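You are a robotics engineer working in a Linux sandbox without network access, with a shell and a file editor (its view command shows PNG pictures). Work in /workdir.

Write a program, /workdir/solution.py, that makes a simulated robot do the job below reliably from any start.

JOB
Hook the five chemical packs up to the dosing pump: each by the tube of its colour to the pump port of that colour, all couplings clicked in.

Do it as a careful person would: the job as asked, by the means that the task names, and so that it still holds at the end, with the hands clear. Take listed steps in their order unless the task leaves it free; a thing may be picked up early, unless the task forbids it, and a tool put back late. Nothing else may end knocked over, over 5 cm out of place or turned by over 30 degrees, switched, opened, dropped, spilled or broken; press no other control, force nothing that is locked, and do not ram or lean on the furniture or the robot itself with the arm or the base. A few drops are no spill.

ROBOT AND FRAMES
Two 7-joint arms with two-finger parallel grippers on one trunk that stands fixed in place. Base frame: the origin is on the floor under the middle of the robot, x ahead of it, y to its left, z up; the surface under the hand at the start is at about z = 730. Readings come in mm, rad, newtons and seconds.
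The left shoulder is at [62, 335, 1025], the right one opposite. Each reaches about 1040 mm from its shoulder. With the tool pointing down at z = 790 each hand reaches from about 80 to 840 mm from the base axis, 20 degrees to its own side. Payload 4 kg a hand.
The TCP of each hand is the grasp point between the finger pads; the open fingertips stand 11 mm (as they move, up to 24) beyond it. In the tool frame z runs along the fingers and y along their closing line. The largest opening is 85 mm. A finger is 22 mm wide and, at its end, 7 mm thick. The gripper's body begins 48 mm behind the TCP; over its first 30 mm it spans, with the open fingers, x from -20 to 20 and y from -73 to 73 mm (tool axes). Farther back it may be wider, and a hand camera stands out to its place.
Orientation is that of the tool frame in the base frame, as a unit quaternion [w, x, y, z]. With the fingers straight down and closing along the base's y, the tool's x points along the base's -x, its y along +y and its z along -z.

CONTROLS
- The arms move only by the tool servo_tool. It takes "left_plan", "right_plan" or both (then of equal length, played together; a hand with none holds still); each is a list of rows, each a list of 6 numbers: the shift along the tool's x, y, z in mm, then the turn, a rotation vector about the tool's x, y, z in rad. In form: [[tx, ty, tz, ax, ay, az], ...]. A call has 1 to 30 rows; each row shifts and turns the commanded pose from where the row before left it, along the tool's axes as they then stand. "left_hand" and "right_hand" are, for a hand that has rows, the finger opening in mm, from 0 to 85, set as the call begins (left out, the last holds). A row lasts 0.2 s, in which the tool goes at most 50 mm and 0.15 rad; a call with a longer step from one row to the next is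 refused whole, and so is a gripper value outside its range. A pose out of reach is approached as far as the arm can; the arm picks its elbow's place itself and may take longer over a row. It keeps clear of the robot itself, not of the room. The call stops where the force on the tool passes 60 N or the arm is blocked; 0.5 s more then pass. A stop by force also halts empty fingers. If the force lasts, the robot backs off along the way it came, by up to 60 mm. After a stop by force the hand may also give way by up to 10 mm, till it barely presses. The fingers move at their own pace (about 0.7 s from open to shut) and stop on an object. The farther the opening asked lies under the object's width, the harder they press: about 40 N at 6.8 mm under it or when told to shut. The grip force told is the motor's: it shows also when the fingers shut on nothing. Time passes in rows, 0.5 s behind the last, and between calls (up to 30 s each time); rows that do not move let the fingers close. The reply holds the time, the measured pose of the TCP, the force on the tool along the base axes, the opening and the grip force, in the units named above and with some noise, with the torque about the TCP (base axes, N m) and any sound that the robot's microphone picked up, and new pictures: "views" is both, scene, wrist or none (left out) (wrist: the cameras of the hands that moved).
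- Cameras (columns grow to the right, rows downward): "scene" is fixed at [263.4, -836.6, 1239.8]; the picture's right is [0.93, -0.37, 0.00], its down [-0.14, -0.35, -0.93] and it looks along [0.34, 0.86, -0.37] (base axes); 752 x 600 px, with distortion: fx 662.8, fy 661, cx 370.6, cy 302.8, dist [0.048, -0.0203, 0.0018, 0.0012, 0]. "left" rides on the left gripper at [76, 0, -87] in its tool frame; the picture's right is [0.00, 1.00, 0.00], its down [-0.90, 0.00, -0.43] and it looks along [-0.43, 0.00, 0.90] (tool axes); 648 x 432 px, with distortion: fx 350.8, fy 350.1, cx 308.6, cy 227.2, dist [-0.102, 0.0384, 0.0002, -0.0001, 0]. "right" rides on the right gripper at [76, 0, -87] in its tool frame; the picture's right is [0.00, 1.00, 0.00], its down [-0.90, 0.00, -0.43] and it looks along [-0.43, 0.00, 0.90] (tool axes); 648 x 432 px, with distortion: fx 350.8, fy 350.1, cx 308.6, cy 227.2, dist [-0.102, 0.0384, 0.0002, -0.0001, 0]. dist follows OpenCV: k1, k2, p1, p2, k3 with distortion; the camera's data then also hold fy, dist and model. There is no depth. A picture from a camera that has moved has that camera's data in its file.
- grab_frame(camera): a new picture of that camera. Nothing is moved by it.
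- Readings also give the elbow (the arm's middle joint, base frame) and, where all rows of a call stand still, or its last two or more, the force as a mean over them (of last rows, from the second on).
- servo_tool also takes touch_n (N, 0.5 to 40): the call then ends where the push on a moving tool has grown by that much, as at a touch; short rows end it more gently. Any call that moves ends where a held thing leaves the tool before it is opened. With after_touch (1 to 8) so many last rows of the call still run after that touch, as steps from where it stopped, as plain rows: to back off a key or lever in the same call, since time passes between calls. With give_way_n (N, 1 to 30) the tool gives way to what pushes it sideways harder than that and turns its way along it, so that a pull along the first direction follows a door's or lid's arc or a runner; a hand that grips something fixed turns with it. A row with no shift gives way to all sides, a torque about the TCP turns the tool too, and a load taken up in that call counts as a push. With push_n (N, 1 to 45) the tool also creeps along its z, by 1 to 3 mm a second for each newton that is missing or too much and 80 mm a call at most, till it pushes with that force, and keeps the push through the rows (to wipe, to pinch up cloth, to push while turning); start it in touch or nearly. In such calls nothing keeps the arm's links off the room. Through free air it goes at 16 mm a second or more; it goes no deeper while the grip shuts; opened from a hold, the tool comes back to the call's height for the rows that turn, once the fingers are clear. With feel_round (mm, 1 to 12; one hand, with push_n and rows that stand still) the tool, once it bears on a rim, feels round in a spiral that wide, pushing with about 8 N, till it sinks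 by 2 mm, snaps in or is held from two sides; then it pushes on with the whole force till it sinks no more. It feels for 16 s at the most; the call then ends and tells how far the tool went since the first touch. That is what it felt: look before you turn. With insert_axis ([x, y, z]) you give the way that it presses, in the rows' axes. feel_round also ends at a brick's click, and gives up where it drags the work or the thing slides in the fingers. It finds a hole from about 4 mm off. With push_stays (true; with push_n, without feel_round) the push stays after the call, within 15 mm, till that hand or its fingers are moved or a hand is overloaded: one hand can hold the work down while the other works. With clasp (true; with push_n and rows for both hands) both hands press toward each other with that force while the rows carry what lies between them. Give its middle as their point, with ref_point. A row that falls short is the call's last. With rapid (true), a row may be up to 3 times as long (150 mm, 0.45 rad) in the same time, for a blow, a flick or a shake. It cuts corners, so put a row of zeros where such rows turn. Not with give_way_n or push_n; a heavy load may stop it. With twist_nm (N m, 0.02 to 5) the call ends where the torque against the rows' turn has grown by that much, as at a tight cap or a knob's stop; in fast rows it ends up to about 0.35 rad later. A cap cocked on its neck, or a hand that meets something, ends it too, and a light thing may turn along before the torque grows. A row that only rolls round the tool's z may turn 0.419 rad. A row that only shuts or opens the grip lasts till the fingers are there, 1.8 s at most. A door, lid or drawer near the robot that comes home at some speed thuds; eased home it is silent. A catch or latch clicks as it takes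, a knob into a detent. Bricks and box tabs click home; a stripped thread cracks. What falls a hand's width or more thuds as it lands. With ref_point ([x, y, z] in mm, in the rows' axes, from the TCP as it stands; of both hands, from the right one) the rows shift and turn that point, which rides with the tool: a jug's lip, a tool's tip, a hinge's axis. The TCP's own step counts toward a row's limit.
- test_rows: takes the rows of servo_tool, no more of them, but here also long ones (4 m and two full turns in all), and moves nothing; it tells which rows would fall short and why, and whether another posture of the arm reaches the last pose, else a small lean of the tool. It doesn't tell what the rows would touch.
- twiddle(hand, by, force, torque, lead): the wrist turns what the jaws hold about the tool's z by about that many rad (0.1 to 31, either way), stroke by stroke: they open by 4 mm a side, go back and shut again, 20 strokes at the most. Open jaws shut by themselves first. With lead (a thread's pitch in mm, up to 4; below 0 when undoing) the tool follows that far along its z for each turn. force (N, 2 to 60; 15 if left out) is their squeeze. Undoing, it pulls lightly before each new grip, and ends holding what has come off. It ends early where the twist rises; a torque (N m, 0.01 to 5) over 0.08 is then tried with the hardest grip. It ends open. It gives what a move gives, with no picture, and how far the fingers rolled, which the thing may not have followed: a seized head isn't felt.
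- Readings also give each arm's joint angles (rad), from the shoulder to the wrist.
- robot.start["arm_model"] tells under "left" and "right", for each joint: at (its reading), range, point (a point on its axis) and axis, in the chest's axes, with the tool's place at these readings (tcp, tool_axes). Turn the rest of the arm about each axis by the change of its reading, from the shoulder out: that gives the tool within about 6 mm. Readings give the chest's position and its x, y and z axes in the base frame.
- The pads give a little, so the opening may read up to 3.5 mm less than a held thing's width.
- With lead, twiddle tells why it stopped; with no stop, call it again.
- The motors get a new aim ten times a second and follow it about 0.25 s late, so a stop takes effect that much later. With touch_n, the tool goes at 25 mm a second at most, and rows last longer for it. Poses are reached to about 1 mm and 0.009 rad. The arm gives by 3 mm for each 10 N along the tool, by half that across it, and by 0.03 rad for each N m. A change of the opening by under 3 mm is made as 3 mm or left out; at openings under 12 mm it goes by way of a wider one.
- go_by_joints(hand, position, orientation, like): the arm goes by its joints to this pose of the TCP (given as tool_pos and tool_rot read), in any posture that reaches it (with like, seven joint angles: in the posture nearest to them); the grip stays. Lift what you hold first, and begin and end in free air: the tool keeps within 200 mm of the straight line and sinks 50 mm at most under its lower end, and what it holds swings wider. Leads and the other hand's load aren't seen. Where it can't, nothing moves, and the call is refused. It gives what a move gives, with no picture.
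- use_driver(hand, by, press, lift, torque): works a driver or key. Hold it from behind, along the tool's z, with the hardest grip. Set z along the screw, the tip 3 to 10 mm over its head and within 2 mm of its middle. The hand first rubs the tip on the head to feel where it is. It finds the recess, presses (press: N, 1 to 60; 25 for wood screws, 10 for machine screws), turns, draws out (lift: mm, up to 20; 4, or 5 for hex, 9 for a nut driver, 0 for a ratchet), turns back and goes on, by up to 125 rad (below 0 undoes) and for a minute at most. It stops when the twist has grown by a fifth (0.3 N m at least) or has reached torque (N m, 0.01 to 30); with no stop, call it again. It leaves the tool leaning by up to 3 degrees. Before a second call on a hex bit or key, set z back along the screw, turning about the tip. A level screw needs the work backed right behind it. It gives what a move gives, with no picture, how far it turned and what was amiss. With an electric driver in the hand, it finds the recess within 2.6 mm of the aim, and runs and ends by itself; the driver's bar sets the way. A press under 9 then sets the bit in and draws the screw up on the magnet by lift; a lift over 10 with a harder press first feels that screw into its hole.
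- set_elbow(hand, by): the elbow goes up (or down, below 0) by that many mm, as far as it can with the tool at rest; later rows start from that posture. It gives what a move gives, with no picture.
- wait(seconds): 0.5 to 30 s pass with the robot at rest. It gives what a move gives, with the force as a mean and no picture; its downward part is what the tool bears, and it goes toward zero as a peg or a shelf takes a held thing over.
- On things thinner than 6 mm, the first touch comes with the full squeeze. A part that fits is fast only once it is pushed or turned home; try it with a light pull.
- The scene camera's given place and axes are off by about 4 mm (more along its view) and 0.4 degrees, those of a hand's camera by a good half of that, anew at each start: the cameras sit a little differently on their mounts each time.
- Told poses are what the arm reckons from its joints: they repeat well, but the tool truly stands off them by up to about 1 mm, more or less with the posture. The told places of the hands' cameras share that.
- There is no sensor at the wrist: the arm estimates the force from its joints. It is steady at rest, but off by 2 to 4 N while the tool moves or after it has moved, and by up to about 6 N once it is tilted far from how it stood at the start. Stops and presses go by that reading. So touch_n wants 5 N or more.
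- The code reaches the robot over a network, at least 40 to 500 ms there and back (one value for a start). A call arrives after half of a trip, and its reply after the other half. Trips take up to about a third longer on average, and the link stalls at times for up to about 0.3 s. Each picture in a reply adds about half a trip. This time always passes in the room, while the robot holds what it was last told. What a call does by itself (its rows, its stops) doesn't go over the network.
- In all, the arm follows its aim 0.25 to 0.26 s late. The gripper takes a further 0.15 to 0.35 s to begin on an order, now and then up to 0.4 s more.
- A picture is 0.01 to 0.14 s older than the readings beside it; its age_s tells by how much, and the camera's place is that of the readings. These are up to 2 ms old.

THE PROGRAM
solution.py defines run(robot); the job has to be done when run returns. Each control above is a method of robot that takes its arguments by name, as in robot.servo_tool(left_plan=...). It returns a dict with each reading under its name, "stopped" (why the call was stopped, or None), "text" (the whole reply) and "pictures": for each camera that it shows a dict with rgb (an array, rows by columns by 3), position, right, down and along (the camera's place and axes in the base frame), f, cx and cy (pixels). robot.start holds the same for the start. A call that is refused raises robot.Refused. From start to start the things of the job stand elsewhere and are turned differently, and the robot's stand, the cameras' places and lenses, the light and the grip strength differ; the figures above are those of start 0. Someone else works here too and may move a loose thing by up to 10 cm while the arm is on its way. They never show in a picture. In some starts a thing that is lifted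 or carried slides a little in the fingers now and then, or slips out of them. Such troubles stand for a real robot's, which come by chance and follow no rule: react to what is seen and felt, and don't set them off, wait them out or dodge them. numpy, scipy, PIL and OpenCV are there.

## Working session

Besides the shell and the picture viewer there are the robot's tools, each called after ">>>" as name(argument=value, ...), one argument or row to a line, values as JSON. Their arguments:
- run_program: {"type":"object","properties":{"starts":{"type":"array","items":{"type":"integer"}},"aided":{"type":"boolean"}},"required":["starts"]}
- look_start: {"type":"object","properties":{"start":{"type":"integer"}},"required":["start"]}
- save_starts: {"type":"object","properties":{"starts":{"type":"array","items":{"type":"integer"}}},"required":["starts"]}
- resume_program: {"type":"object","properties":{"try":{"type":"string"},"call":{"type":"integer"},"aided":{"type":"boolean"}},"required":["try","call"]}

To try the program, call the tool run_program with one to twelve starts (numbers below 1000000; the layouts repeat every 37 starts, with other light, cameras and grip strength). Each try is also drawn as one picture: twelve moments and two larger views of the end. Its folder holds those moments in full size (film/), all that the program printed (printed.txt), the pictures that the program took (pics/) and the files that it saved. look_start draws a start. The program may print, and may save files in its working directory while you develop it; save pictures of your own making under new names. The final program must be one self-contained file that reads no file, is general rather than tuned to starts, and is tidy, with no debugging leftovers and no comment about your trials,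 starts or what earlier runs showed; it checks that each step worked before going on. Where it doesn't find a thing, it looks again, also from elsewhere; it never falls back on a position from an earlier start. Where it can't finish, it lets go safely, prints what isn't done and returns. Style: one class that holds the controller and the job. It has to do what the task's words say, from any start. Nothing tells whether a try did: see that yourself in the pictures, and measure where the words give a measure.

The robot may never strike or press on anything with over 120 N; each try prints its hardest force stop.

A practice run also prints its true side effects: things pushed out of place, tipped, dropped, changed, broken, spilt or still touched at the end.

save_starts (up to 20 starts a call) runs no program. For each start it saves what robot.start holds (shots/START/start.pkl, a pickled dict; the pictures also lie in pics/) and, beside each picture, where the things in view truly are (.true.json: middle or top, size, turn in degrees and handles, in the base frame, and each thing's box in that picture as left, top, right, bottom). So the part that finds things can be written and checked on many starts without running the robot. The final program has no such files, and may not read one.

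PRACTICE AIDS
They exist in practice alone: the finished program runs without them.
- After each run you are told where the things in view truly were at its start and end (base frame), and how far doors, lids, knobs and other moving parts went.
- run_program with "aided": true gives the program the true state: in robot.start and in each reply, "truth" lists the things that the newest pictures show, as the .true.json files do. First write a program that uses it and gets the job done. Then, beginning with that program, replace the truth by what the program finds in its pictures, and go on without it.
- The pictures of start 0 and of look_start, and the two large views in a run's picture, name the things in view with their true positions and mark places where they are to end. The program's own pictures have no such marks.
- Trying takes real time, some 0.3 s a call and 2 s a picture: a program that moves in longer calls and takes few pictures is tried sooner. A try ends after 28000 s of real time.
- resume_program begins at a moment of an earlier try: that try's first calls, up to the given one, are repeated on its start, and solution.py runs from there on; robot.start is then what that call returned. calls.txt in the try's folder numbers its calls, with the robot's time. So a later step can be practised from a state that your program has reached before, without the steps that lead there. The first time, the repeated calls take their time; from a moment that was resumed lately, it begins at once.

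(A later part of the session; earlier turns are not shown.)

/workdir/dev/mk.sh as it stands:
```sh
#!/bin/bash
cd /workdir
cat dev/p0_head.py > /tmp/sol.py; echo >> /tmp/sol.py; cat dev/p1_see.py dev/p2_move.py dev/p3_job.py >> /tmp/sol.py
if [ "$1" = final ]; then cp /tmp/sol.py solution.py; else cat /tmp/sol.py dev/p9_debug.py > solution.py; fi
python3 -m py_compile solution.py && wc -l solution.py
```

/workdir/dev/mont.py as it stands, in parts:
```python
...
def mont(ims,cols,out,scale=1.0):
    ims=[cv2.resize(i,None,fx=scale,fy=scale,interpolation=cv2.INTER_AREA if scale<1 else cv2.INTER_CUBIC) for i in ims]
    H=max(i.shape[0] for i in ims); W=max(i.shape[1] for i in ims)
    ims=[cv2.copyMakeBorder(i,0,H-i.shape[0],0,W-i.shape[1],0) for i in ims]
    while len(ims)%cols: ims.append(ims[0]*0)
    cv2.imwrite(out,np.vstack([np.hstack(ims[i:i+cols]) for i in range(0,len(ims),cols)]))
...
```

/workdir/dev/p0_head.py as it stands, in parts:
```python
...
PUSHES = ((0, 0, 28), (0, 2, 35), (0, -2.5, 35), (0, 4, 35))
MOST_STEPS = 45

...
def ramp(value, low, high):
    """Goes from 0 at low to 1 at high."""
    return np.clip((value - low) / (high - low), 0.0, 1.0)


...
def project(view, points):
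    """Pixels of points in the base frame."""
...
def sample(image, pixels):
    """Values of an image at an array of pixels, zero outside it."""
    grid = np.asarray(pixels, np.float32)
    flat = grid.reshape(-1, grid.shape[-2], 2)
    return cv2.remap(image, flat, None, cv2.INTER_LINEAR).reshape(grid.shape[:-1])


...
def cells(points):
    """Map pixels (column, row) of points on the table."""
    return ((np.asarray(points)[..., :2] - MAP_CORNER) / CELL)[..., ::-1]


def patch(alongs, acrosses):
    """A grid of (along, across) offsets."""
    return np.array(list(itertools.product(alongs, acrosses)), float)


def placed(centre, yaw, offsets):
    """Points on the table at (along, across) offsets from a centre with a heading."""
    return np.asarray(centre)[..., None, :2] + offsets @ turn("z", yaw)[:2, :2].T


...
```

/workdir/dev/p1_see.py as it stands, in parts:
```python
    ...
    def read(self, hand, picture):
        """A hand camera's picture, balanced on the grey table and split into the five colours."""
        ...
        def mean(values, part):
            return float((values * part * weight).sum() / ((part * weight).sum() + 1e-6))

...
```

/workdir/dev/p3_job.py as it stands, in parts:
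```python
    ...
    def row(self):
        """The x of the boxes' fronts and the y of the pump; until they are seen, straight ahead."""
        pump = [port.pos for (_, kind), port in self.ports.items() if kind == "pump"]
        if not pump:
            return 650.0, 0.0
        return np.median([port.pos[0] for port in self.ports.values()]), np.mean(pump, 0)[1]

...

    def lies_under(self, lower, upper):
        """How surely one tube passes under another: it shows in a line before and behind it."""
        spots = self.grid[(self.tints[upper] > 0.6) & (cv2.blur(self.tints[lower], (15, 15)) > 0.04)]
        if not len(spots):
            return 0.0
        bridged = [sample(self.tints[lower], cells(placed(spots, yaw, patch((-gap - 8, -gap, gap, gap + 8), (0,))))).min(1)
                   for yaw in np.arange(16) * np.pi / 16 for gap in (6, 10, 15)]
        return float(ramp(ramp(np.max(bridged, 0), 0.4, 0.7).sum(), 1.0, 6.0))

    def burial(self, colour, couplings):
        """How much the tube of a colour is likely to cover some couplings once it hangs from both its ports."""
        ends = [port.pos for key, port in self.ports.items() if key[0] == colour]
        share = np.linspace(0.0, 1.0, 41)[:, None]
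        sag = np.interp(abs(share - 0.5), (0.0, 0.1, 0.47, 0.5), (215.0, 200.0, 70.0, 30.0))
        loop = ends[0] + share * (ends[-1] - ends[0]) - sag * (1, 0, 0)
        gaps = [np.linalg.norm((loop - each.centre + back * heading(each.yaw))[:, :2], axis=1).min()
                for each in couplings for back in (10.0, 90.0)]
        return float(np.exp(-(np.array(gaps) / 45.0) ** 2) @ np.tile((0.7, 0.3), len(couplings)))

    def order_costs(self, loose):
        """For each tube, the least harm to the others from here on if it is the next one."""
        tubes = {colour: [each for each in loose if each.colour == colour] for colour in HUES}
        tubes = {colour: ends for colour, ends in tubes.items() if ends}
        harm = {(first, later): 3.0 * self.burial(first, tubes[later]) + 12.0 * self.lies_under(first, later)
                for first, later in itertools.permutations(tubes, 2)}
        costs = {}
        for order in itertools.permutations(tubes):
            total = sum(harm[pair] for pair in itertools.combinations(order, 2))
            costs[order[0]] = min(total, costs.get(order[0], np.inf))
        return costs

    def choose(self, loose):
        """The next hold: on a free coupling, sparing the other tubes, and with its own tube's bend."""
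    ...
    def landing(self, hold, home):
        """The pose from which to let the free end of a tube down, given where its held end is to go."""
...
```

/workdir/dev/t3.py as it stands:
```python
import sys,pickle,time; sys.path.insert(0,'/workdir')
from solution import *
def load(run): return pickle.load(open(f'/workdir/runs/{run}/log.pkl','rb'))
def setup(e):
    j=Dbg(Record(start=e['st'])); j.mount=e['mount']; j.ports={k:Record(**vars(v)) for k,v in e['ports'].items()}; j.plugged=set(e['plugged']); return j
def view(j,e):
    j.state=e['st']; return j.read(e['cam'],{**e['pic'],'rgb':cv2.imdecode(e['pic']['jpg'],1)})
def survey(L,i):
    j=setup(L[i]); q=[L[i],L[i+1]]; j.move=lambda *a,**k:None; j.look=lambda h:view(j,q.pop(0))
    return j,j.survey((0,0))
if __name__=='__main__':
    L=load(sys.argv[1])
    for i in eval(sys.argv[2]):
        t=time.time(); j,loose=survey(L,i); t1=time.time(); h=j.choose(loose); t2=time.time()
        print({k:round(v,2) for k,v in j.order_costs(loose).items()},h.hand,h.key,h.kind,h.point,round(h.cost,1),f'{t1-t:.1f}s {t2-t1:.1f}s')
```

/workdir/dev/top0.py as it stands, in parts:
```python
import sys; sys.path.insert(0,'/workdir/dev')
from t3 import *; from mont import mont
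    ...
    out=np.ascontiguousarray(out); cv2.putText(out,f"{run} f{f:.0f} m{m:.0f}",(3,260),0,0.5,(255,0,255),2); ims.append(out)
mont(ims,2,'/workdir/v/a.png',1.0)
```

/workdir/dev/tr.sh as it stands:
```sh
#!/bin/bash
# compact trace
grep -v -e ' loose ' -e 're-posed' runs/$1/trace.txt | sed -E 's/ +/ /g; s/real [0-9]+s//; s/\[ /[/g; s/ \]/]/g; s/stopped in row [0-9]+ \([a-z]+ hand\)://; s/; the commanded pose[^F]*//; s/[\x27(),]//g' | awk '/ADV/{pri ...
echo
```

```bash
cd /workdir; cat > dev/t4.py <<'EOF'
import sys; sys.path.insert(0,'/workdir/dev')
from t3 import *; from mont import mont
COL=dict(red=(0,0,255),yellow=(0,255,255),green=(0,255,0),blue=(255,100,0),purple=(255,0,170))
ims=[]
for run,i in eval(sys.argv[1]):
    L=load(run); j,loose=survey(L,i)
    im=sum(j.tints[c][...,None]*np.array(COL[c]) for c in COL)+j.bare[...,None]*60
    im=np.clip(im,0,255).astype(np.uint8)
    for lower in COL:
        for upper in COL:
            if lower==upper: continue
            spots = j.grid[(j.tints[upper] > 0.6) & (cv2.blur(j.tints[lower], (15, 15)) > 0.04)]
            if not len(spots): continue
            b=np.max([sample(j.tints[lower], cells(placed(spots, yaw, patch((-gap - 8, -gap, gap, gap + 8), (0,))))).min(1) for yaw in np.arange(16) * np.pi / 16 for gap in (6, 10, 15)],0)
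            for p in cells(spots[b>0.5]).astype(int): im[p[1],p[0]]=255
    ims.append(np.ascontiguousarray(im[::-1,::-1][40:]))
mont(ims,2,'/workdir/v/a.png',0.9)
EOF
python3 dev/t4.py "[('015_start%d'%k,10) for k in range(6)]"
```

```text
[75s p0] loose r(686,41,-33) r(650,-13,-34) y(634,-298,-34) y(588,-341,-36) g(615,305,34) g(651,252,35) b(582,152,32) p(665,-170,4) p(638,-100,45) missing 10
[75s p0] loose r(617,45,-25) r(590,-13,-25) y(622,-304,-19) y(603,-364,-17) g(564,301,11) g(574,247,14) b(540,123,-39) b(554,163,-13) p(623,-99,12) p(636,-162,12) missing 10
[82s p0] loose r(506,-181,-28) r(539,-125,-30) y(477,-373,19) y(457,-313,20) g(563,198,-7) b(510,26,-13) b(524,88,-13) p(534,-236,19) p(544,-310,11) missing 10
[76s p0] loose r(610,39,-26) r(581,-18,-27) y(601,-296,-21) y(580,-356,-19) g(603,243,-22) g(628,302,-22) b(534,74,-25) b(561,131,-26) p(585,-182,-15) p(602,-120,-15) missing 10
[80s p0] loose r(626,-143,-38) r(650,-95,-12) y(558,-249,13) y(573,-311,14) g(658,200,-28) g(689,256,-31) b(643,53,35) b(622,111,34) p(670,-247,-30) p(637,-302,-29) missing 10
[67s p0] loose r(612,-79,-15) r(630,-18,-15) y(530,-262,9) y(540,-325,9) g(571,309,9) g(581,246,9) b(536,78,8) b(523,140,11) p(618,-189,2) p(616,-125,2) missing 10
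```

View /workdir/v/a.png

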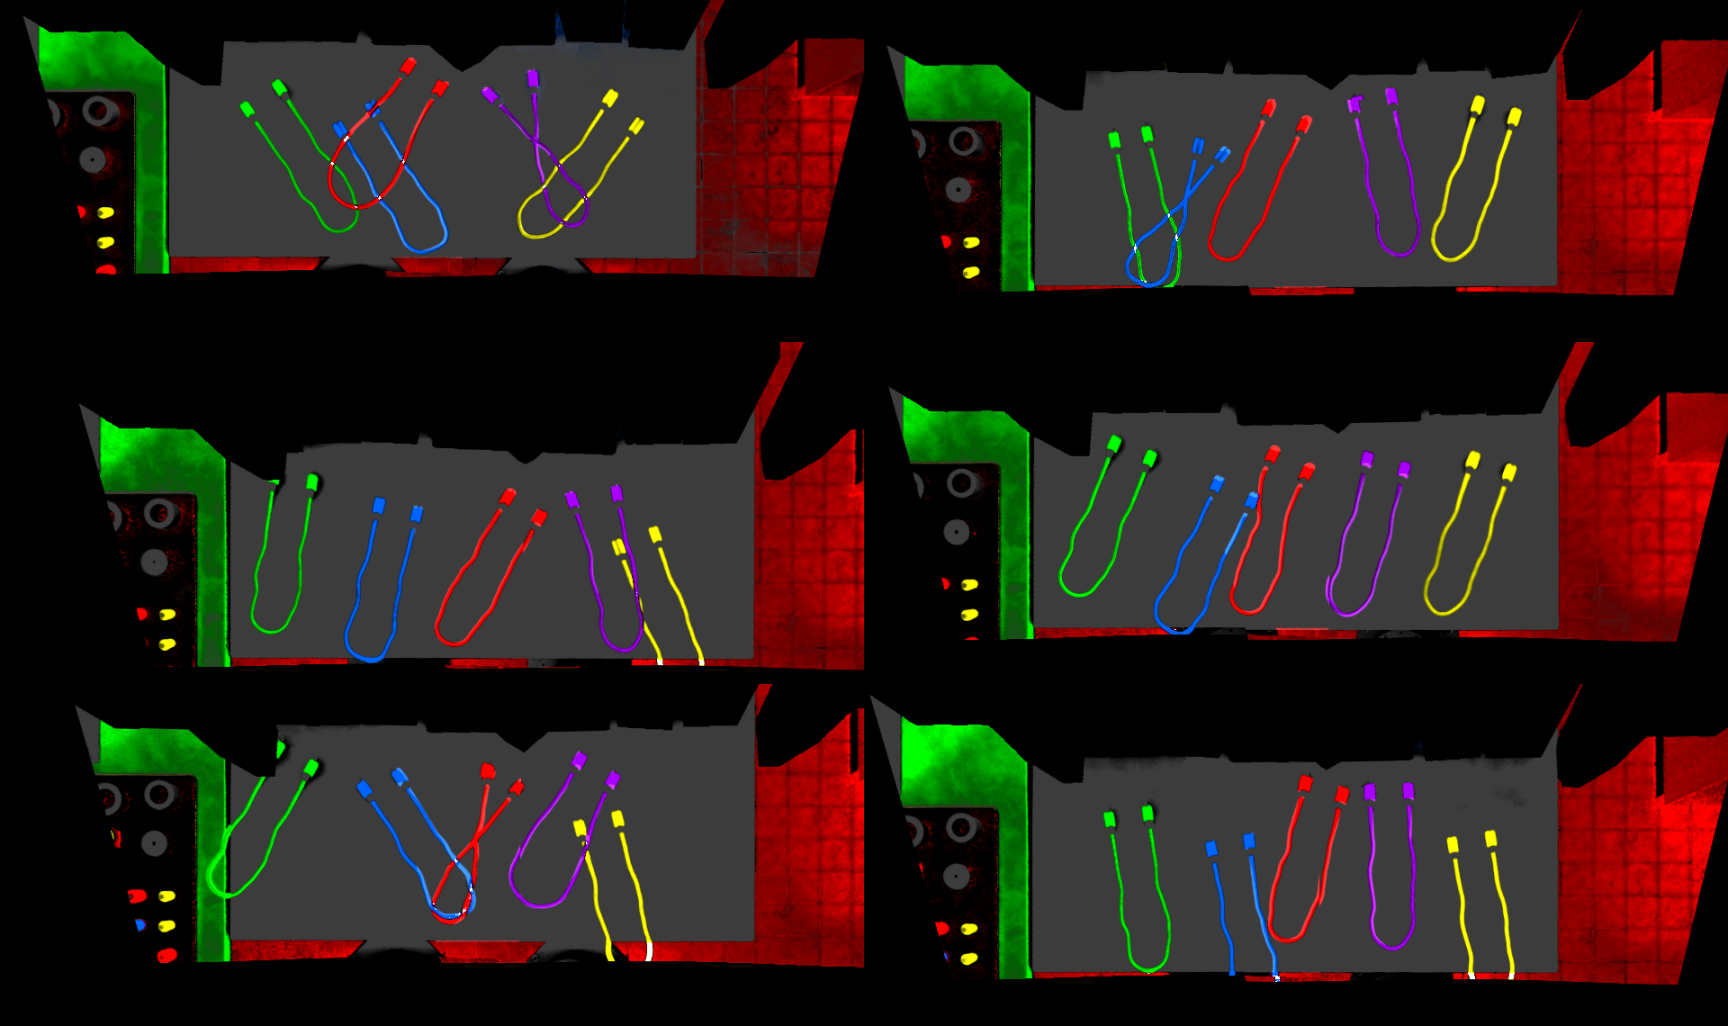

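```bash
cd /workdir; python3 - <<'EOF'
s=open('dev/p3_job.py').read()
a=s.index('    def lies_under'); b=s.index('    def burial')
s=s[:a]+'''    def lies_under(self, lower, upper):
        """How surely one tube passes under another: it shows as a thin line before and behind it."""
        tint = self.tints[lower]
        thin = cv2.morphologyEx(tint, cv2.MORPH_TOPHAT, np.ones((9, 9)))
        spots = self.grid[(self.tints[upper] > 0.6) & (cv2.blur(thin, (21, 21)) > 0.02) & (cv2.blur(self.bare, (21, 21)) > 0.4)]
        if not len(spots):
            return 0.0
        bridged = []
        for yaw, gap in itertools.product(np.arange(24) * np.pi / 24, (6, 10, 16, 24)):
            line = cells(placed(spots, yaw, patch(range(-gap - 10, gap + 11, 2), (0,))))
            own, other = sample(thin, line), sample(self.tints[upper], line)
            bridged.append(np.minimum(own[:, [0, 2, 5, -6, -3, -1]].min(1), 2.0 * (own + other).min(1)))
        return min(math.sqrt(ramp(np.max(bridged, 0), 0.4, 0.7).sum() / 10.0), 2.0)

'''+s[b:]
s=s.replace("12.0 * self.lies_under","8.0 * self.lies_under")
open('dev/p3_job.py','w').write(s)
EOF
dev/mk.sh;  python3 - <<'EOF' | grep -v loose
import sys; sys.path.insert(0,'/workdir/dev')
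from t3 import *
for r in range(6):
    L=load(f'015_start{r}'); t=time.time(); j,loose=survey(L,10); t1=time.time(); h=j.choose(loose); t2=time.time()
    home=j.ports[h.key].pos-(60,0,0); p=j.landing(h,home)
    print(h.hand,h.key,h.kind,h.point,round(h.cost,1),h.spot,p[0],f'{t1-t:.1f}s {t2-t1:.1f}s {time.time()-t2:.1f}')
EOF
```

```text
1114 solution.py
[75s p0]   order r13 y17 g15 b13 p11 under r<p0.1 y<p0.5 g<r0.1 p<y0.1
right ('purple', 'pack') tilted [ 663.  -170.4  737.6] 1.8 [550.4 -83.2 737.5] [ 629.2  -98.2 1323. ] 1.8s 0.8s 0.0
[75s p0]   order r16 y15 g25 b12 p11 under g<b1.7 b<g0.3
right ('purple', 'pack') tilted [ 633.7 -162.   737.5] 0.0 [491.5 -58.3 737.5] [ 570.4  -73.3 1323. ] 1.4s 0.6s 0.0
[82s p0]   order r9 y12 g15 b11 p11 under 
right ('red', 'pump') tilted [ 504.2 -180.3  737.5] 0.1 [476.4 155.7 737.5] [ 550.3  160.  1323. ] 1.6s 0.5s 0.0
[76s p0]   order r11 y14 g15 b11 p9 under 
right ('purple', 'pack') tilted [ 582.8 -181.3  737.5] 0.1 [ 578.  -206.7  737.5] [ 656.9 -221.7 1323. ] 1.8s 0.4s 0.0
[80s p0]   order r13 y14 g16 b17 p13 under r<b0.3 b<p0.3
right ('purple', 'pack') tilted [ 635.7 -301.3  737.5] 0.1 [ 629.3 -374.1  737.5] [ 708.2 -389.1 1323. ] 2.8s 0.7s 0.0
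[67s p0]   order r11 y16 g13 b10 p11 under 
left ('red', 'pack') tilted [628.3 -17.4 737.6] 0.1 [588.2 147.1 737.5] [ 667.1  162.1 1323. ] 1.8s 0.5s 0.0
```

```bash
cd /workdir; python3 - <<'EOF'
s=open('dev/p3_job.py').read()
s=s.replace("bridged.append(np.minimum(own[:, [0, 2, 5, -6, -3, -1]].min(1), 2.0 * (own + other).min(1)))","bridged.append(own[:, [0, 2, 4, -5, -3, -1]].min(1) * ((own + other)[:, 5:-5].mean(1) > 0.55))")
s=s.replace("for yaw, gap in itertools.product(np.arange(24) * np.pi / 24, (6, 10, 16, 24)):","for yaw, gap in itertools.product(np.arange(24) * np.pi / 24, (4, 8, 14, 22)):")
s=s.replace("ramp(np.max(bridged, 0), 0.4, 0.7)","ramp(np.max(bridged, 0), 0.3, 0.6)")
open('dev/p3_job.py','w').write(s)
EOF
dev/mk.sh;  python3 - <<'EOF' | grep -v loose
import sys; sys.path.insert(0,'/workdir/dev')
from t3 import *
for r in range(6):
    L=load(f'015_start{r}'); t=time.time(); j,loose=survey(L,10); t1=time.time(); h=j.choose(loose); t2=time.time()
    home=j.ports[h.key].pos-(60,0,0); p=j.landing(h,home)
    print(h.hand,h.key,h.kind,h.point,round(h.cost,1),h.spot,p[0],f'{t1-t:.1f}s {t2-t1:.1f}s {time.time()-t2:.1f}')
EOF
```

```text
1114 solution.py
[75s p0]   order r19 y21 g28 b34 p17 under r<p0.3 y<p0.9 g<r1.1 b<r1.4 b<p0.4 p<y0.8
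right ('purple', 'pack') tilted [ 663.  -170.4  737.6] 1.8 [550.4 -83.2 737.5] [ 629.2  -98.2 1323. ] 1.6s 0.8s 0.0
[75s p0]   order r18 y17 g28 b14 p13 under g<b2.0 b<g0.5
right ('purple', 'pack') tilted [ 633.7 -162.   737.5] 0.0 [491.5 -58.3 737.5] [ 570.4  -73.3 1323. ] 1.3s 0.6s 0.0
[82s p0]   order r11 y15 g17 b14 p11 under y<p0.4
right ('purple', 'pack') tilted [ 542.1 -310.2  737.5] 0.0 [ 386.4 -204.3  737.5] [ 465.3 -219.3 1323. ] 1.6s 0.5s 0.0
[76s p0]   order r11 y14 g15 b11 p9 under 
right ('purple', 'pack') tilted [ 582.8 -181.3  737.5] 0.1 [ 578.  -206.7  737.5] [ 656.9 -221.7 1323. ] 1.9s 0.4s 0.0
[80s p0]   order r29 y26 g31 b31 p25 under r<b2.0 r<p0.3 b<r1.5 b<p0.4
right ('purple', 'pack') tilted [ 635.7 -301.3  737.5] 0.1 [ 629.3 -374.1  737.5] [ 708.2 -389.1 1323. ] 3.0s 0.8s 0.0
[67s p0]   order r11 y16 g13 b10 p11 under 
left ('red', 'pack') tilted [628.3 -17.4 737.6] 0.1 [588.2 147.1 737.5] [ 667.1  162.1 1323. ] 2.0s 0.5s 0.0
```

```bash
cd /workdir; cat > dev/t4.py <<'EOF'
import sys; sys.path.insert(0,'/workdir/dev')
from t3 import *; from mont import mont
COL=dict(red=(0,0,255),yellow=(0,255,255),green=(0,255,0),blue=(255,100,0),purple=(255,0,170))
ims=[]
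for run,i,x,y in eval(sys.argv[1]):
    L=load(run); j,loose=survey(L,i)
    im=sum(j.tints[c][...,None]*np.array(COL[c]) for c in COL)+j.bare[...,None]*60
    im=np.clip(im,0,255).astype(np.uint8)
    c,r=cells(np.array([x,y])).astype(int); ims.append(np.ascontiguousarray(im[r-50:r+50,c-50:c+50][::-1,::-1]))
    e=L[i+int(y>j.row()[1])] if L[i]['cam']=='right' else L[i+int(y<j.row()[1])]
    v=view(j,e); px=project(v,j.grid[r-50:r+50,c-50:c+50]).astype(np.float32)
    ims.append(np.ascontiguousarray(cv2.remap(cv2.imdecode(e['pic']['jpg'],1)[:,:,::-1].copy(),px,None,cv2.INTER_LINEAR)[::-1,::-1]))
mont(ims,4,'/workdir/v/a.png',3.5)
EOF
python3 dev/t4.py "[('015_start0',10,490,-210),('015_start4',10,450,-20),('015_start1',10,400,220),('015_start4',10,520,-260)]" >/dev/null
```

```text
(no output)
```

View /workdir/v/a.png

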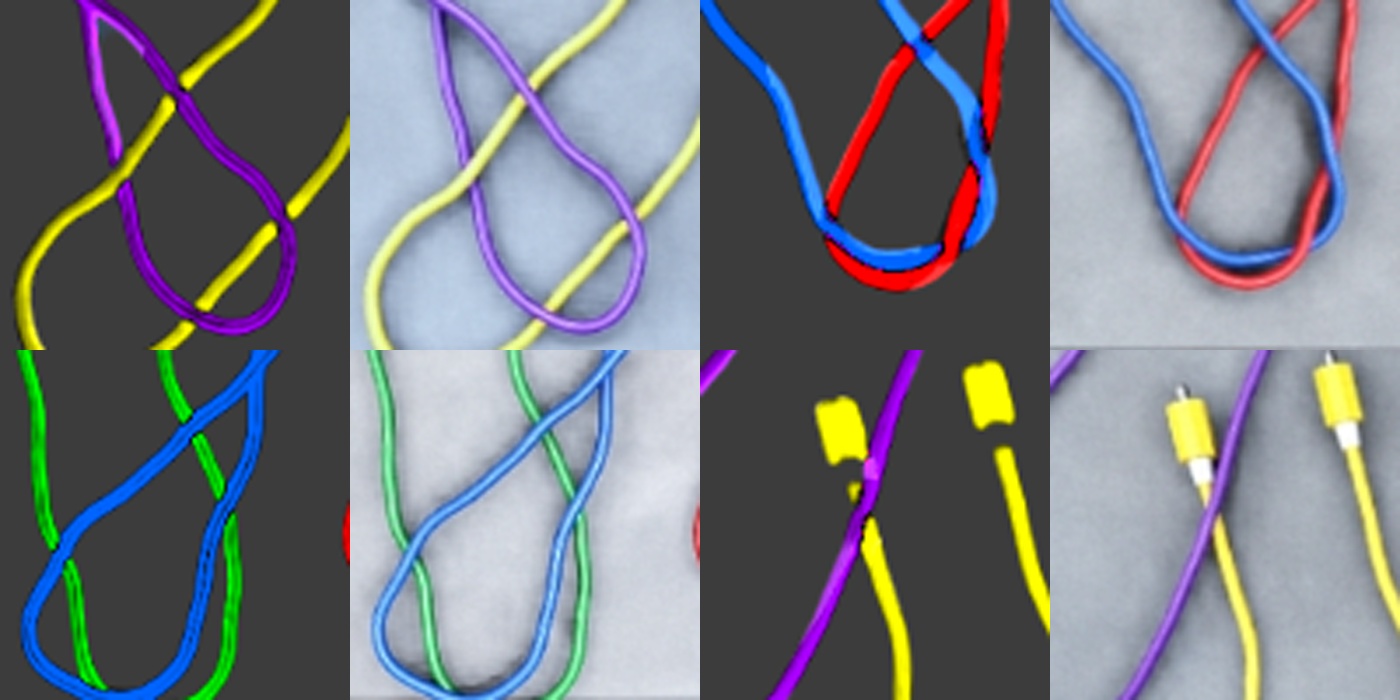

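```bash
cd /workdir; python3 - <<'EOF'
s=open('dev/p3_job.py').read()
s=s.replace('''        tint = self.tints[lower]
        thin = cv2.morphologyEx(tint, cv2.MORPH_TOPHAT, np.ones((9, 9)))
        spots = self.grid[(self.tints[upper] > 0.6) & (cv2.blur(thin, (21, 21)) > 0.02) & (cv2.blur(self.bare, (21, 21)) > 0.4)]
''','''        thin = cv2.morphologyEx(self.tints[lower], cv2.MORPH_TOPHAT, np.ones((9, 9)))
        lower_near, upper_near, bare = (cv2.blur(layer, (21, 21)) for layer in (thin, self.tints[upper], self.bare))
        spots = self.grid[(self.tints[upper] > 0.4) & (lower_near > 0.02) & (upper_near > 0.06) & (bare > 0.4)]
''')
s=s.replace("MOST_STEPS","MOST_STEPS")
open('dev/p3_job.py','w').write(s)
s=open('dev/p0_head.py').read()
s=s.replace("MOST_STEPS = 45","MOST_STEPS = 22")
open('dev/p0_head.py','w').write(s)
EOF
dev/mk.sh
```

```text
1114 solution.py
```

>>> run_program(
  starts=[0,1,3,4,6,7,8,9],
  aided=true,
)

```text
start 0: the program ran to its end; ended at 882 s after 439 calls; force stops 0; side effects: none; picture: runs/017_start0/film.png
truly, at the start (base frame, mm): red tube middle [549.0, 92.0, 739.0]; red coupling middle [685.0, 40.0, 737.0], turned 57.0 degrees; red coupling middle [650.0, -13.0, 737.0], turned 57.0 degrees; yellow tube middle [497.0, -229.0, 735.0]; yellow coupling middle [634.0, -296.0, 737.0], turned 56.0 degrees; yellow coupling middle [589.0, -339.0, 737.0], turned 54.0 degrees; green tube middle [512.0, 197.0, 733.0]; green coupling middle [614.0, 305.0, 737.0], turned 124.0 degrees; green coupling middle [650.0, 252.0, 737.0], turned 124.0 degrees; blue tube middle [476.0, 48.0, 733.0]; blue coupling middle [582.0, 151.0, 737.0], turned 122.0 degrees; blue coupling middle [616.0, 97.0, 737.0], turned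 122.0 degrees; purple tube middle [528.0, -192.0, 738.0]; purple coupling middle [639.0, -99.0, 737.0], turned -45.0 degrees; purple coupling middle [665.0, -169.0, 738.0], turned -87.0 degrees; dosing pump middle [784.0, -53.0, 815.0], turned -90.0 degrees
truly, at the end (base frame, mm): red tube middle [601.0, 203.0, 755.0]; red coupling middle [724.0, 360.0, 775.0], turned 92.0 degrees; red coupling middle [724.0, 47.0, 775.0], turned 88.0 degrees; yellow tube middle [609.0, 112.0, 761.0]; yellow coupling middle [724.0, -53.0, 774.0], turned 88.0 degrees; yellow coupling middle [724.0, 265.0, 775.0], turned -88.0 degrees; green tube middle [604.0, 8.0, 754.0]; green coupling middle [724.0, 170.0, 775.0], turned 92.0 degrees; green coupling middle [725.0, -153.0, 775.0], turned 88.0 degrees; blue tube middle [595.0, -134.0, 760.0]; blue coupling middle [725.0, -269.0, 775.0], turned -91.0 degrees; blue coupling middle [725.0, -4.0, 775.0], turned -89.0 degrees; purple tube middle [603.0, -250.0, 760.0]; purple coupling middle [725.0, -104.0, 775.0], turned -89.0 degrees; purple coupling middle [725.0, -379.0, 775.0], turned 90.0 degrees; rinse jet middle [445.0, 530.0, 746.0], turned 90.0 degrees
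truly, parts that move: waffle iron lid turns from 0 (shut) to 100 (open) degrees: 100 at the start, 100 to 100 on the way, 100 at the end
plugged 10 tried 2 real 1896s

start 1: the program ran to its end; ended at 138 s after 59 calls; force stops 0; side effects: none; picture: runs/017_start1/film.png
truly, at the start (base frame, mm): red tube middle [470.0, 79.0, 733.0]; red coupling middle [615.0, 47.0, 737.0], turned 65.0 degrees; red coupling middle [588.0, -11.0, 737.0], turned 65.0 degrees; yellow tube middle [474.0, -289.0, 733.0]; yellow coupling middle [622.0, -305.0, 737.0], turned 72.0 degrees; yellow coupling middle [601.0, -366.0, 737.0], turned 72.0 degrees; green tube middle [426.0, 243.0, 733.0]; green coupling middle [562.0, 302.0, 737.0], turned 101.0 degrees; green coupling middle [572.0, 248.0, 737.0], turned 104.0 degrees; blue tube middle [421.0, 210.0, 739.0]; blue coupling middle [552.0, 164.0, 738.0], turned -103.0 degrees; blue coupling middle [539.0, 124.0, 737.0], turned -129.0 degrees; purple tube middle [486.0, -160.0, 733.0]; purple coupling middle [623.0, -101.0, 737.0], turned 101.0 degrees; purple coupling middle [635.0, -164.0, 737.0], turned 101.0 degrees; delimer pack middle [738.0, 167.0, 810.0], turned -92.0 degrees
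truly, at the end (base frame, mm): red tube middle [470.0, 79.0, 733.0]; red coupling middle [615.0, 47.0, 737.0], turned 65.0 degrees; red coupling middle [588.0, -11.0, 737.0], turned 65.0 degrees; yellow tube middle [474.0, -290.0, 733.0]; yellow coupling middle [622.0, -305.0, 737.0], turned 72.0 degrees; yellow coupling middle [601.0, -366.0, 737.0], turned 72.0 degrees; green tube middle [426.0, 243.0, 733.0]; green coupling middle [562.0, 302.0, 737.0], turned 101.0 degrees; green coupling middle [572.0, 248.0, 737.0], turned 104.0 degrees; blue tube middle [421.0, 210.0, 739.0]; blue coupling middle [552.0, 164.0, 738.0], turned -103.0 degrees; blue coupling middle [539.0, 124.0, 737.0], turned -129.0 degrees; purple tube middle [425.0, -210.0, 735.0]; purple coupling middle [508.0, -73.0, 737.0], turned 135.0 degrees; purple coupling middle [592.0, -227.0, 738.0], turned 93.0 degrees; rinse jet middle [395.0, 530.0, 746.0], turned 90.0 degrees
plugged 0 tried 1 real 252s

start 3: the program ran to its end; ended at 728 s after 332 calls; force stops 0; side effects: none; picture: runs/017_start3/film.png
truly, at the start (base frame, mm): red tube middle [455.0, 53.0, 733.0]; red coupling middle [607.0, 39.0, 737.0], turned 63.0 degrees; red coupling middle [578.0, -18.0, 737.0], turned 63.0 degrees; yellow tube middle [455.0, -276.0, 733.0]; yellow coupling middle [602.0, -295.0, 737.0], turned 70.0 degrees; yellow coupling middle [581.0, -355.0, 737.0], turned 70.0 degrees; green tube middle [479.0, 328.0, 733.0]; green coupling middle [625.0, 302.0, 737.0], turned 67.0 degrees; green coupling middle [601.0, 243.0, 737.0], turned 67.0 degrees; blue tube middle [414.0, 165.0, 733.0]; blue coupling middle [558.0, 132.0, 737.0], turned 65.0 degrees; blue coupling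 middle [531.0, 74.0, 737.0], turned 65.0 degrees; purple tube middle [455.0, -110.0, 733.0]; purple coupling middle [603.0, -119.0, 737.0], turned 74.0 degrees; purple coupling middle [586.0, -181.0, 737.0], turned 74.0 degrees; delimer pack middle [742.0, 170.0, 810.0], turned -90.0 degrees
truly, at the end (base frame, mm): red tube middle [554.0, 196.0, 751.0]; red coupling middle [674.0, 360.0, 775.0], turned 92.0 degrees; red coupling middle [674.0, 48.0, 775.0], turned 88.0 degrees; yellow tube middle [571.0, 106.0, 761.0]; yellow coupling middle [674.0, -52.0, 775.0], turned 87.0 degrees; yellow coupling middle [675.0, 265.0, 775.0], turned 91.0 degrees; green tube middle [555.0, 8.0, 752.0]; green coupling middle [674.0, 169.0, 775.0], turned 92.0 degrees; green coupling middle [675.0, -152.0, 775.0], turned 89.0 degrees; blue tube middle [545.0, -136.0, 752.0]; blue coupling middle [675.0, -3.0, 775.0], turned 92.0 degrees; blue coupling middle [675.0, -269.0, 775.0], turned 89.0 degrees; purple tube middle [544.0, -235.0, 751.0]; purple coupling middle [675.0, -103.0, 775.0], turned 92.0 degrees; purple coupling middle [675.0, -364.0, 775.0], turned 89.0 degrees; hub spacer middle [556.0, 535.0, 750.0], turned -90.0 degrees
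truly, parts that move: dough press lever turns from 0 (shut) to 66 (open) degrees: -0 at the start, -0 to -0 on the way, -0 at the end; waffle iron lid turns from 0 (shut) to 100 (open) degrees: 100 at the start, 100 to 100 on the way, 100 at the end
plugged 10 tried 0 real 1439s

start 4: the program ran to its end; ended at 850 s after 350 calls; force stops 0; side effects: none; picture: runs/017_start4/film.png
truly, at the start (base frame, mm): red tube middle [509.0, -62.0, 736.0]; red coupling middle [650.0, -95.0, 738.0], turned -101.0 degrees; red coupling middle [624.0, -142.0, 739.0], turned -129.0 degrees; yellow tube middle [425.0, -314.0, 733.0]; yellow coupling middle [558.0, -249.0, 737.0], turned 104.0 degrees; yellow coupling middle [573.0, -311.0, 737.0], turned 104.0 degrees; green tube middle [545.0, 300.0, 733.0]; green coupling middle [687.0, 257.0, 737.0], turned 61.0 degrees; green coupling middle [656.0, 201.0, 737.0], turned 61.0 degrees; blue tube middle [509.0, 5.0, 738.0]; blue coupling middle [621.0, 112.0, 737.0], turned 124.0 degrees; blue coupling middle [641.0, 53.0, 738.0], turned 125.0 degrees; purple tube middle [527.0, -208.0, 735.0]; purple coupling middle [670.0, -247.0, 737.0], turned 60.0 degrees; purple coupling middle [637.0, -302.0, 737.0], turned 60.0 degrees; delimer pack middle [792.0, 70.0, 810.0], turned -90.0 degrees
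truly, at the end (base frame, mm): red tube middle [629.0, 106.0, 755.0]; red coupling middle [723.0, 259.0, 775.0], turned -86.0 degrees; red coupling middle [724.0, -41.0, 775.0], turned -93.0 degrees; yellow tube middle [601.0, 11.0, 751.0]; yellow coupling middle [725.0, 164.0, 775.0], turned 91.0 degrees; yellow coupling middle [725.0, -141.0, 775.0], turned 89.0 degrees; green tube middle [602.0, -86.0, 756.0]; green coupling middle [725.0, 70.0, 775.0], turned 91.0 degrees; green coupling middle [725.0, -242.0, 775.0], turned 90.0 degrees; blue tube middle [593.0, -219.0, 752.0]; blue coupling middle [725.0, -92.0, 775.0], turned 91.0 degrees; blue coupling middle [722.0, -354.0, 775.0], turned 86.0 degrees; purple tube middle [592.0, -329.0, 752.0]; purple coupling middle [723.0, -193.0, 775.0], turned 93.0 degrees; purple coupling middle [724.0, -464.0, 775.0], turned 86.0 degrees; drive nozzle middle [445.0, 480.0, 746.0], turned 90.0 degrees
truly, parts that move: dough press lever turns from 0 (shut) to 66 (open) degrees: -0 at the start, -0 to -0 on the way, -0 at the end
plugged 10 tried 2 real 1543s

start 6: the program ran to its end; ended at 265 s after 126 calls; force stops 0; side effects: none; picture: runs/017_start6/film.png
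truly, at the start (base frame, mm): red tube middle [451.0, 21.0, 733.0]; red coupling middle [597.0, 48.0, 737.0], turned 88.0 degrees; red coupling middle [594.0, -16.0, 737.0], turned 88.0 degrees; yellow tube middle [495.0, -259.0, 733.0]; yellow coupling middle [623.0, -184.0, 737.0], turned 108.0 degrees; yellow coupling middle [643.0, -245.0, 737.0], turned 108.0 degrees; green tube middle [430.0, 312.0, 735.0]; green coupling middle [538.0, 402.0, 737.0], turned 112.0 degrees; green coupling middle [581.0, 349.0, 738.0], turned 113.0 degrees; blue tube middle [479.0, 250.0, 735.0]; blue coupling middle [626.0, 224.0, 737.0], turned 68.0 degrees; blue coupling middle [601.0, 168.0, 737.0], turned 67.0 degrees; purple tube middle [468.0, -91.0, 733.0]; purple coupling middle [611.0, -53.0, 737.0], turned 93.0 degrees; purple coupling middle [614.0, -117.0, 737.0], turned 93.0 degrees
truly, at the end (base frame, mm): red tube middle [551.0, 255.0, 755.0]; red coupling middle [674.0, 410.0, 774.0], turned 92.0 degrees; red coupling middle [674.0, 101.0, 775.0], turned 89.0 degrees; yellow tube middle [500.0, 3.0, 744.0]; yellow coupling middle [554.0, 154.0, 737.0], turned 139.0 degrees; yellow coupling middle [674.0, 0.0, 775.0], turned 91.0 degrees; green tube middle [436.0, 323.0, 734.0]; green coupling middle [546.0, 410.0, 737.0], turned 110.0 degrees; green coupling middle [588.0, 357.0, 738.0], turned 112.0 degrees; blue tube middle [496.0, 272.0, 735.0]; blue coupling middle [632.0, 211.0, 737.0], turned 58.0 degrees; blue coupling middle [597.0, 168.0, 737.0], turned 56.0 degrees; purple tube middle [468.0, -91.0, 733.0]; purple coupling middle [611.0, -53.0, 737.0], turned 93.0 degrees; purple coupling middle [614.0, -117.0, 737.0], turned 93.0 degrees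; rinse jet middle [395.0, 580.0, 746.0], turned 90.0 degrees
truly, parts that move: waffle iron lid turns from 0 (shut) to 100 (open) degrees: 100 at the start, 100 to 100 on the way, 100 at the end
plugged 3 tried 0 real 601s

start 7: the program ran to its end; ended at 584 s after 274 calls; force stops 0; side effects: none; picture: runs/017_start7/film.png
truly, at the start (base frame, mm): red tube middle [481.0, 36.0, 733.0]; red coupling middle [627.0, 66.0, 737.0], turned 89.0 degrees; red coupling middle [626.0, 2.0, 737.0], turned 89.0 degrees; yellow tube middle [425.0, -231.0, 733.0]; yellow coupling middle [573.0, -248.0, 737.0], turned 71.0 degrees; yellow coupling middle [552.0, -309.0, 737.0], turned 71.0 degrees; green tube middle [437.0, 364.0, 733.0]; green coupling middle [585.0, 360.0, 737.0], turned 76.0 degrees; green coupling middle [570.0, 298.0, 737.0], turned 76.0 degrees; blue tube middle [494.0, 188.0, 733.0]; blue coupling middle [634.0, 236.0, 737.0], turned 97.0 degrees; blue coupling middle [642.0, 172.0, 737.0], turned 97.0 degrees; purple tube middle [432.0, -73.0, 733.0]; purple coupling middle [579.0, -92.0, 737.0], turned 71.0 degrees; purple coupling middle [558.0, -152.0, 737.0], turned 71.0 degrees; delimer pack middle [742.0, 170.0, 810.0], turned -90.0 degrees
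truly, at the end (base frame, mm): red tube middle [552.0, 207.0, 751.0]; red coupling middle [674.0, 360.0, 775.0], turned 91.0 degrees; red coupling middle [675.0, 51.0, 775.0], turned 89.0 degrees; yellow tube middle [553.0, 108.0, 752.0]; yellow coupling middle [674.0, 265.0, 775.0], turned 91.0 degrees; yellow coupling middle [675.0, -49.0, 775.0], turned 89.0 degrees; green tube middle [499.0, 80.0, 746.0]; green coupling middle [674.0, 170.0, 774.0], turned 90.0 degrees; green coupling middle [537.0, -120.0, 740.0], turned 28.0 degrees; blue tube middle [545.0, -133.0, 752.0]; blue coupling middle [675.0, 0.0, 775.0], turned 90.0 degrees; blue coupling middle [675.0, -270.0, 775.0], turned 90.0 degrees; purple tube middle [545.0, -234.0, 751.0]; purple coupling middle [675.0, -100.0, 774.0], turned 91.0 degrees; purple coupling middle [675.0, -369.0, 775.0], turned 88.0 degrees; thumb nut middle [479.0, 542.0, 750.0], turned 90.0 degrees
truly, parts that move: waffle iron lid turns from 0 (shut) to 100 (open) degrees: 100 at the start, 100 to 100 on the way, 100 at the end
plugged 9 tried 0 real 1155s

start 8: the program ran to its end; ended at 395 s after 180 calls; force stops 0; side effects: none; picture: runs/017_start8/film.png
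truly, at the start (base frame, mm): red tube middle [405.0, 128.0, 733.0]; red coupling middle [553.0, 124.0, 737.0], turned 76.0 degrees; red coupling middle [538.0, 62.0, 737.0], turned 76.0 degrees; yellow tube middle [314.0, -136.0, 733.0]; yellow coupling middle [445.0, -65.0, 737.0], turned 106.0 degrees; yellow coupling middle [462.0, -127.0, 737.0], turned 106.0 degrees; green tube middle [362.0, 383.0, 735.0]; green coupling middle [503.0, 405.0, 737.0], turned 91.0 degrees; green coupling middle [508.0, 382.0, 738.0], turned 94.0 degrees; blue tube middle [384.0, 314.0, 733.0]; blue coupling middle [513.0, 244.0, 737.0], turned 48.0 degrees; blue coupling middle [481.0, 206.0, 737.0], turned 56.0 degrees; purple tube middle [380.0, -34.0, 734.0]; purple coupling middle [528.0, -13.0, 737.0], turned 79.0 degrees; purple coupling middle [515.0, -76.0, 737.0], turned 79.0 degrees; dosing pump middle [674.0, 42.0, 815.0], turned -90.0 degrees
truly, at the end (base frame, mm): red tube middle [502.0, 302.0, 753.0]; red coupling middle [623.0, 461.0, 775.0], turned 93.0 degrees; red coupling middle [625.0, 146.0, 775.0], turned 89.0 degrees; yellow tube middle [399.0, -52.0, 733.0]; yellow coupling middle [538.0, -19.0, 737.0], turned 91.0 degrees; yellow coupling middle [546.0, -40.0, 737.0], turned 102.0 degrees; green tube middle [393.0, 218.0, 736.0]; green coupling middle [543.0, 261.0, 739.0], turned 88.0 degrees; green coupling middle [522.0, 117.0, 737.0], turned 64.0 degrees; blue tube middle [384.0, 315.0, 733.0]; blue coupling middle [513.0, 243.0, 737.0], turned 48.0 degrees; blue coupling middle [481.0, 206.0, 737.0], turned 56.0 degrees; purple tube middle [493.0, -142.0, 752.0]; purple coupling middle [624.0, -5.0, 775.0], turned 91.0 degrees; purple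 coupling middle [624.0, -264.0, 775.0], turned 86.0 degrees; presoak pack middle [692.0, 365.0, 810.0], turned -90.0 degrees
truly, parts that move: waffle iron lid turns from 0 (shut) to 100 (open) degrees: 100 at the start, 100 to 100 on the way, 100 at the end
plugged 4 tried 2 real 769s

start 9: the program ran to its end; ended at 943 s after 456 calls; force stops 0; side effects: cf blue pack was pushed out of place; picture: runs/017_start9/film.png
truly, at the start (base frame, mm): red tube middle [440.0, -8.0, 734.0]; red coupling middle [587.0, 16.0, 737.0], turned 90.0 degrees; red coupling middle [583.0, -35.0, 737.0], turned 92.0 degrees; yellow tube middle [469.0, -271.0, 733.0]; yellow coupling middle [618.0, -273.0, 737.0], turned 77.0 degrees; yellow coupling middle [603.0, -335.0, 737.0], turned 77.0 degrees; green tube middle [487.0, 339.0, 733.0]; green coupling middle [634.0, 323.0, 737.0], turned 71.0 degrees; green coupling middle [614.0, 262.0, 737.0], turned 71.0 degrees; blue tube middle [481.0, 175.0, 733.0]; blue coupling middle [621.0, 126.0, 737.0], turned 58.0 degrees; blue coupling middle [588.0, 71.0, 737.0], turned 58.0 degrees; purple tube middle [414.0, -74.0, 735.0]; purple coupling middle [537.0, -130.0, 738.0], turned 50.0 degrees; purple coupling middle [543.0, -155.0, 737.0], turned 65.0 degrees; rinse aid pack middle [742.0, -270.0, 810.0], turned -90.0 degrees
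truly, at the end (base frame, mm): red tube middle [554.0, 209.0, 757.0]; red coupling middle [675.0, 47.0, 775.0], turned -91.0 degrees; red coupling middle [674.0, 368.0, 775.0], turned -88.0 degrees; yellow tube middle [551.0, 101.0, 751.0]; yellow coupling middle [674.0, 263.0, 775.0], turned 95.0 degrees; yellow coupling middle [674.0, -53.0, 775.0], turned 87.0 degrees; green tube middle [550.0, 4.0, 754.0]; green coupling middle [672.0, 155.0, 775.0], turned 95.0 degrees; green coupling middle [674.0, -152.0, 775.0], turned 86.0 degrees; blue tube middle [501.0, -8.0, 753.0]; blue coupling middle [674.0, -4.0, 775.0], turned 91.0 degrees; blue coupling middle [556.0, -151.0, 775.0], turned 32.0 degrees; purple tube middle [544.0, -236.0, 750.0]; purple coupling middle [674.0, -104.0, 774.0], turned 92.0 degrees; purple coupling middle [674.0, -365.0, 774.0], turned 89.0 degrees; rinse jet middle [395.0, 530.0, 746.0], turned 90.0 degrees
truly, parts that move: dough press lever turns from 0 (shut) to 66 (open) degrees: -0 at the start, -0 to -0 on the way, -0 at the end; waffle iron lid turns from 0 (shut) to 100 (open) degrees: 100 at the start, 100 to 100 on the way, 100 at the end
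plugged 10 tried 4 real 1876s
```

```bash
cd /workdir; for s in 1 6 7 8; do echo "== $s"; grep -A14 Traceback runs/017_start$s/trace.txt | tail -6 | cut -c1-200; done; sed -i 's/grep -v -e . loose . /grep -v -e " loose " -e " order " /' dev/tr.sh; for s in 1 8 9; do echo "== $s"; dev/tr.sh 017_start$s | sed 's/|Traceback.*//' | tail -n +2; done
```

```text
== 1
                         ~~~~~~~~~~~~^^^^^^
  File "solution.py", line 530, in rest
    self.move(hand, [(place, axes)])
    ~~~~~~~~~^^^^^^^^^^^^^^^^^^^^^^^
  File "solution.py", line 1090, in move
    super().move(hand,way,*a,**k)
== 6
                         ~~~~~~~~~~~~^^^^^^
  File "solution.py", line 530, in rest
    self.move(hand, [(place, axes)])
    ~~~~~~~~~^^^^^^^^^^^^^^^^^^^^^^^
  File "solution.py", line 1090, in move
    super().move(hand,way,*a,**k)
== 7
                         ~~~~~~~~~~~~^^^^^^
  File "solution.py", line 530, in rest
    self.move(hand, [(place, axes)])
    ~~~~~~~~~^^^^^^^^^^^^^^^^^^^^^^^
  File "solution.py", line 1090, in move
    super().move(hand,way,*a,**k)
== 8
                         ~~~~~~~~~~~~^^^^^^
  File "solution.py", line 530, in rest
    self.move(hand, [(place, axes)])
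    ~~~~~~~~~^^^^^^^^^^^^^^^^^^^^^^^
  File "solution.py", line 1090, in move
    super().move(hand,way,*a,**k)
== 1
[74s p12] R purple pack tilted [635 -161] c0.0 |take tilted d1 y12 o28 c0.0 w14 p1.9|hang bend 1.0 side 1.0 yaw 0 spot [512 -67 737] |FAIL: the arm fell |FAIL: the arm fell |FAIL: the arm fell |FAIL: the arm fell |FAIL: the arm fell |FAIL: the arm fell |FAIL: the arm fell |FAIL: the arm fell |FAIL: the arm fell 
== 8
[77s p12] R purple pack tilted [514 -74] c0.0 |take tilted d1 y-11 o28 c0.0 w15 p0.7|hang bend 1.0 side 1.0 yaw 0 spot [536 -157 737]| PUSH 0 0 28 ok
[144s p19] R purple pump tilted [529 -158] c0.1 |take tilted d1 y26 o28 c0.1 w14 p0.9|PUSH 0 0 28 ok
[182s p26] L red pack tilted [554 126] c0.0 |take tilted d1 y-14 o28 c0.1 w14 p1.3|hang bend -1.0 side -1.0 yaw 0 spot [546 175 737]| PUSH 0 0 28 ok
[254s p33] L red pump tilted [494 161] c0.2 |take tilted d1 y-58 o28 c0.2 w14 p-3.8|PUSH 0 0 28 ok
[294s p40] R yellow pump tilted [462 -125] c1.0 |take tilted d1 y16 o28 c1.7 w14 p1.9|hang bend 1.0 side 1.0 yaw 45 spot [546 306 737]|touch 8.0 [8. 7.2 -225]|touch 6.0 [-6.5 0.7 13] |FAIL: the tube is caught
[329s p45] L green pack tube [504 405] c4.4 |take tube d0 y2 o19 c4.3 w4.7 p-0.4|hang bend -1.0 side -1.0 yaw 0 spot [486 66 737]|servo left None thud w 17 [476 258 824] |FAIL: the arm fell |FAIL: the arm fell |FAIL: the arm fell |FAIL: the arm fell |FAIL: the arm fell |FAIL: the arm fell |FAIL: the arm fell |FAIL: the arm fell 
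== 9
[83s p12] R yellow pump tilted [603 -335] c0.5 |take tilted d1 y-14 o28 c0.6 w14 p2.4|hang bend 1.0 side 1.0 yaw 0 spot [419 97 737]| PUSH 0 0 28 ok
[156s p19] L yellow pack tilted [453 130] c0.2 |take tilted d1 y62 o28 c0.2 w14 p2.1|PUSH 0 0 28 ok
[198s p26] R purple pump tilted [536 -131] c2.2 |take tilted d1 y-43 o20 c2.4 w14 p3.6|hang bend -1.0 side -1.0 yaw 0 spot [554 -322 737]| PUSH 0 0 28 ok
[267s p33] R purple pack tilted [552 -319] c0.1 |take tilted d1 y-35 o28 c0.1 w14 p0.8|PUSH 0 0 28 ok
[303s p40] R blue pack tilted [590 70] c0.1 |take tilted d1 y-32 o28 c0.1 w14 p1.7|hang bend 1.0 side 1.0 yaw 0 spot [437 -2.4 737]| PUSH 0 0 28 ok
[369s p47] R blue pump tilted [460 -1.1] c0.3 |take tilted d1 y73 o28 c0.3 w14 p1.1|PUSH 0 0 28 ok
[408s p54] L green pack tilted [636 322] c0.1 |take tilted d1 y-18 o28 c0.1 w14 p2.2|hang bend -1.0 side -1.0 yaw -30 spot [596 -152 737]| PUSH 0 0 28 ok
[480s p61] R green pump tilted [564 -179] c0.2 |take tilted d1 y-63 o28 c0.2 w15 p-11|PUSH 0 0 28 ok
[518s p68] L red pack tilted [587 18] c5.4 |take tilted d1 y45 o28 c5.4 |FAIL: another tube is between the fingers
[543s p73] L red pack tilted [587 18] c7.9 |take tilted d1 y45 o28 c7.9 |FAIL: another tube is between the fingers
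[568s p78] L red pump tube [617 -13] c6.6 |take tube d0 y56 o11 c7.4 w5.2 p0.2|hang bend 1.0 side 1.0 yaw 0 spot [537 327 737]|touch 8.0 [10 5.5 -62]|servo left None pop w 3.5 [440 66 789] |FAIL: the tube is caught
[627s p88] R blue pump tube [518 -120] c4.4  |FAIL: the coupling is harder to get at than it seemed
[643s p92] R blue pump tube [566 -59 739] c5.7 |take tube d0 y-24 o19 c5.7 w4.9 p10 
[676s p96] R blue pump tube [458 -32] c4.5 |take tube d0 y23 o19 c4.3 w4.3 p0.1|touch 6.0 [-0.1 0.6 13]
[707s p100] R blue pump tilted [566 -40] c0.2 |take tilted d1 y-9 o20 c3.1 w14 p-12|servo right None None w 14 [567 -97 842]| PUSH 0 0 28 False end [35 4.3 -0.4]|servo right None None w 14 [601 -87 841]| PUSH 0 2 35 ok
[766s p109] L red pack tube [469 43] c4.8 |take tube d0 y9 o19 c5.1 w4.3 p10|hang bend -1.0 side -1.0 yaw 0 spot [587 75 737]|touch 6.0 [0.9 -0.5 4.6]
[824s p113] L red pack tilted [592 163] c0.1 |take tilted d1 y8 o28 c0.0 w14 p1.5|hang bend -1.0 side -1.0 yaw 0 spot [467 235 737]| PUSH 0 0 28 ok
[890s p120] L red pump tilted [520 184] c1.1 |take tilted d1 y-58 o24 c0.5 w14 p3.3|PUSH 0 0 28 True snap end [-1.1 -1.3 -0.1]|END 10 
```

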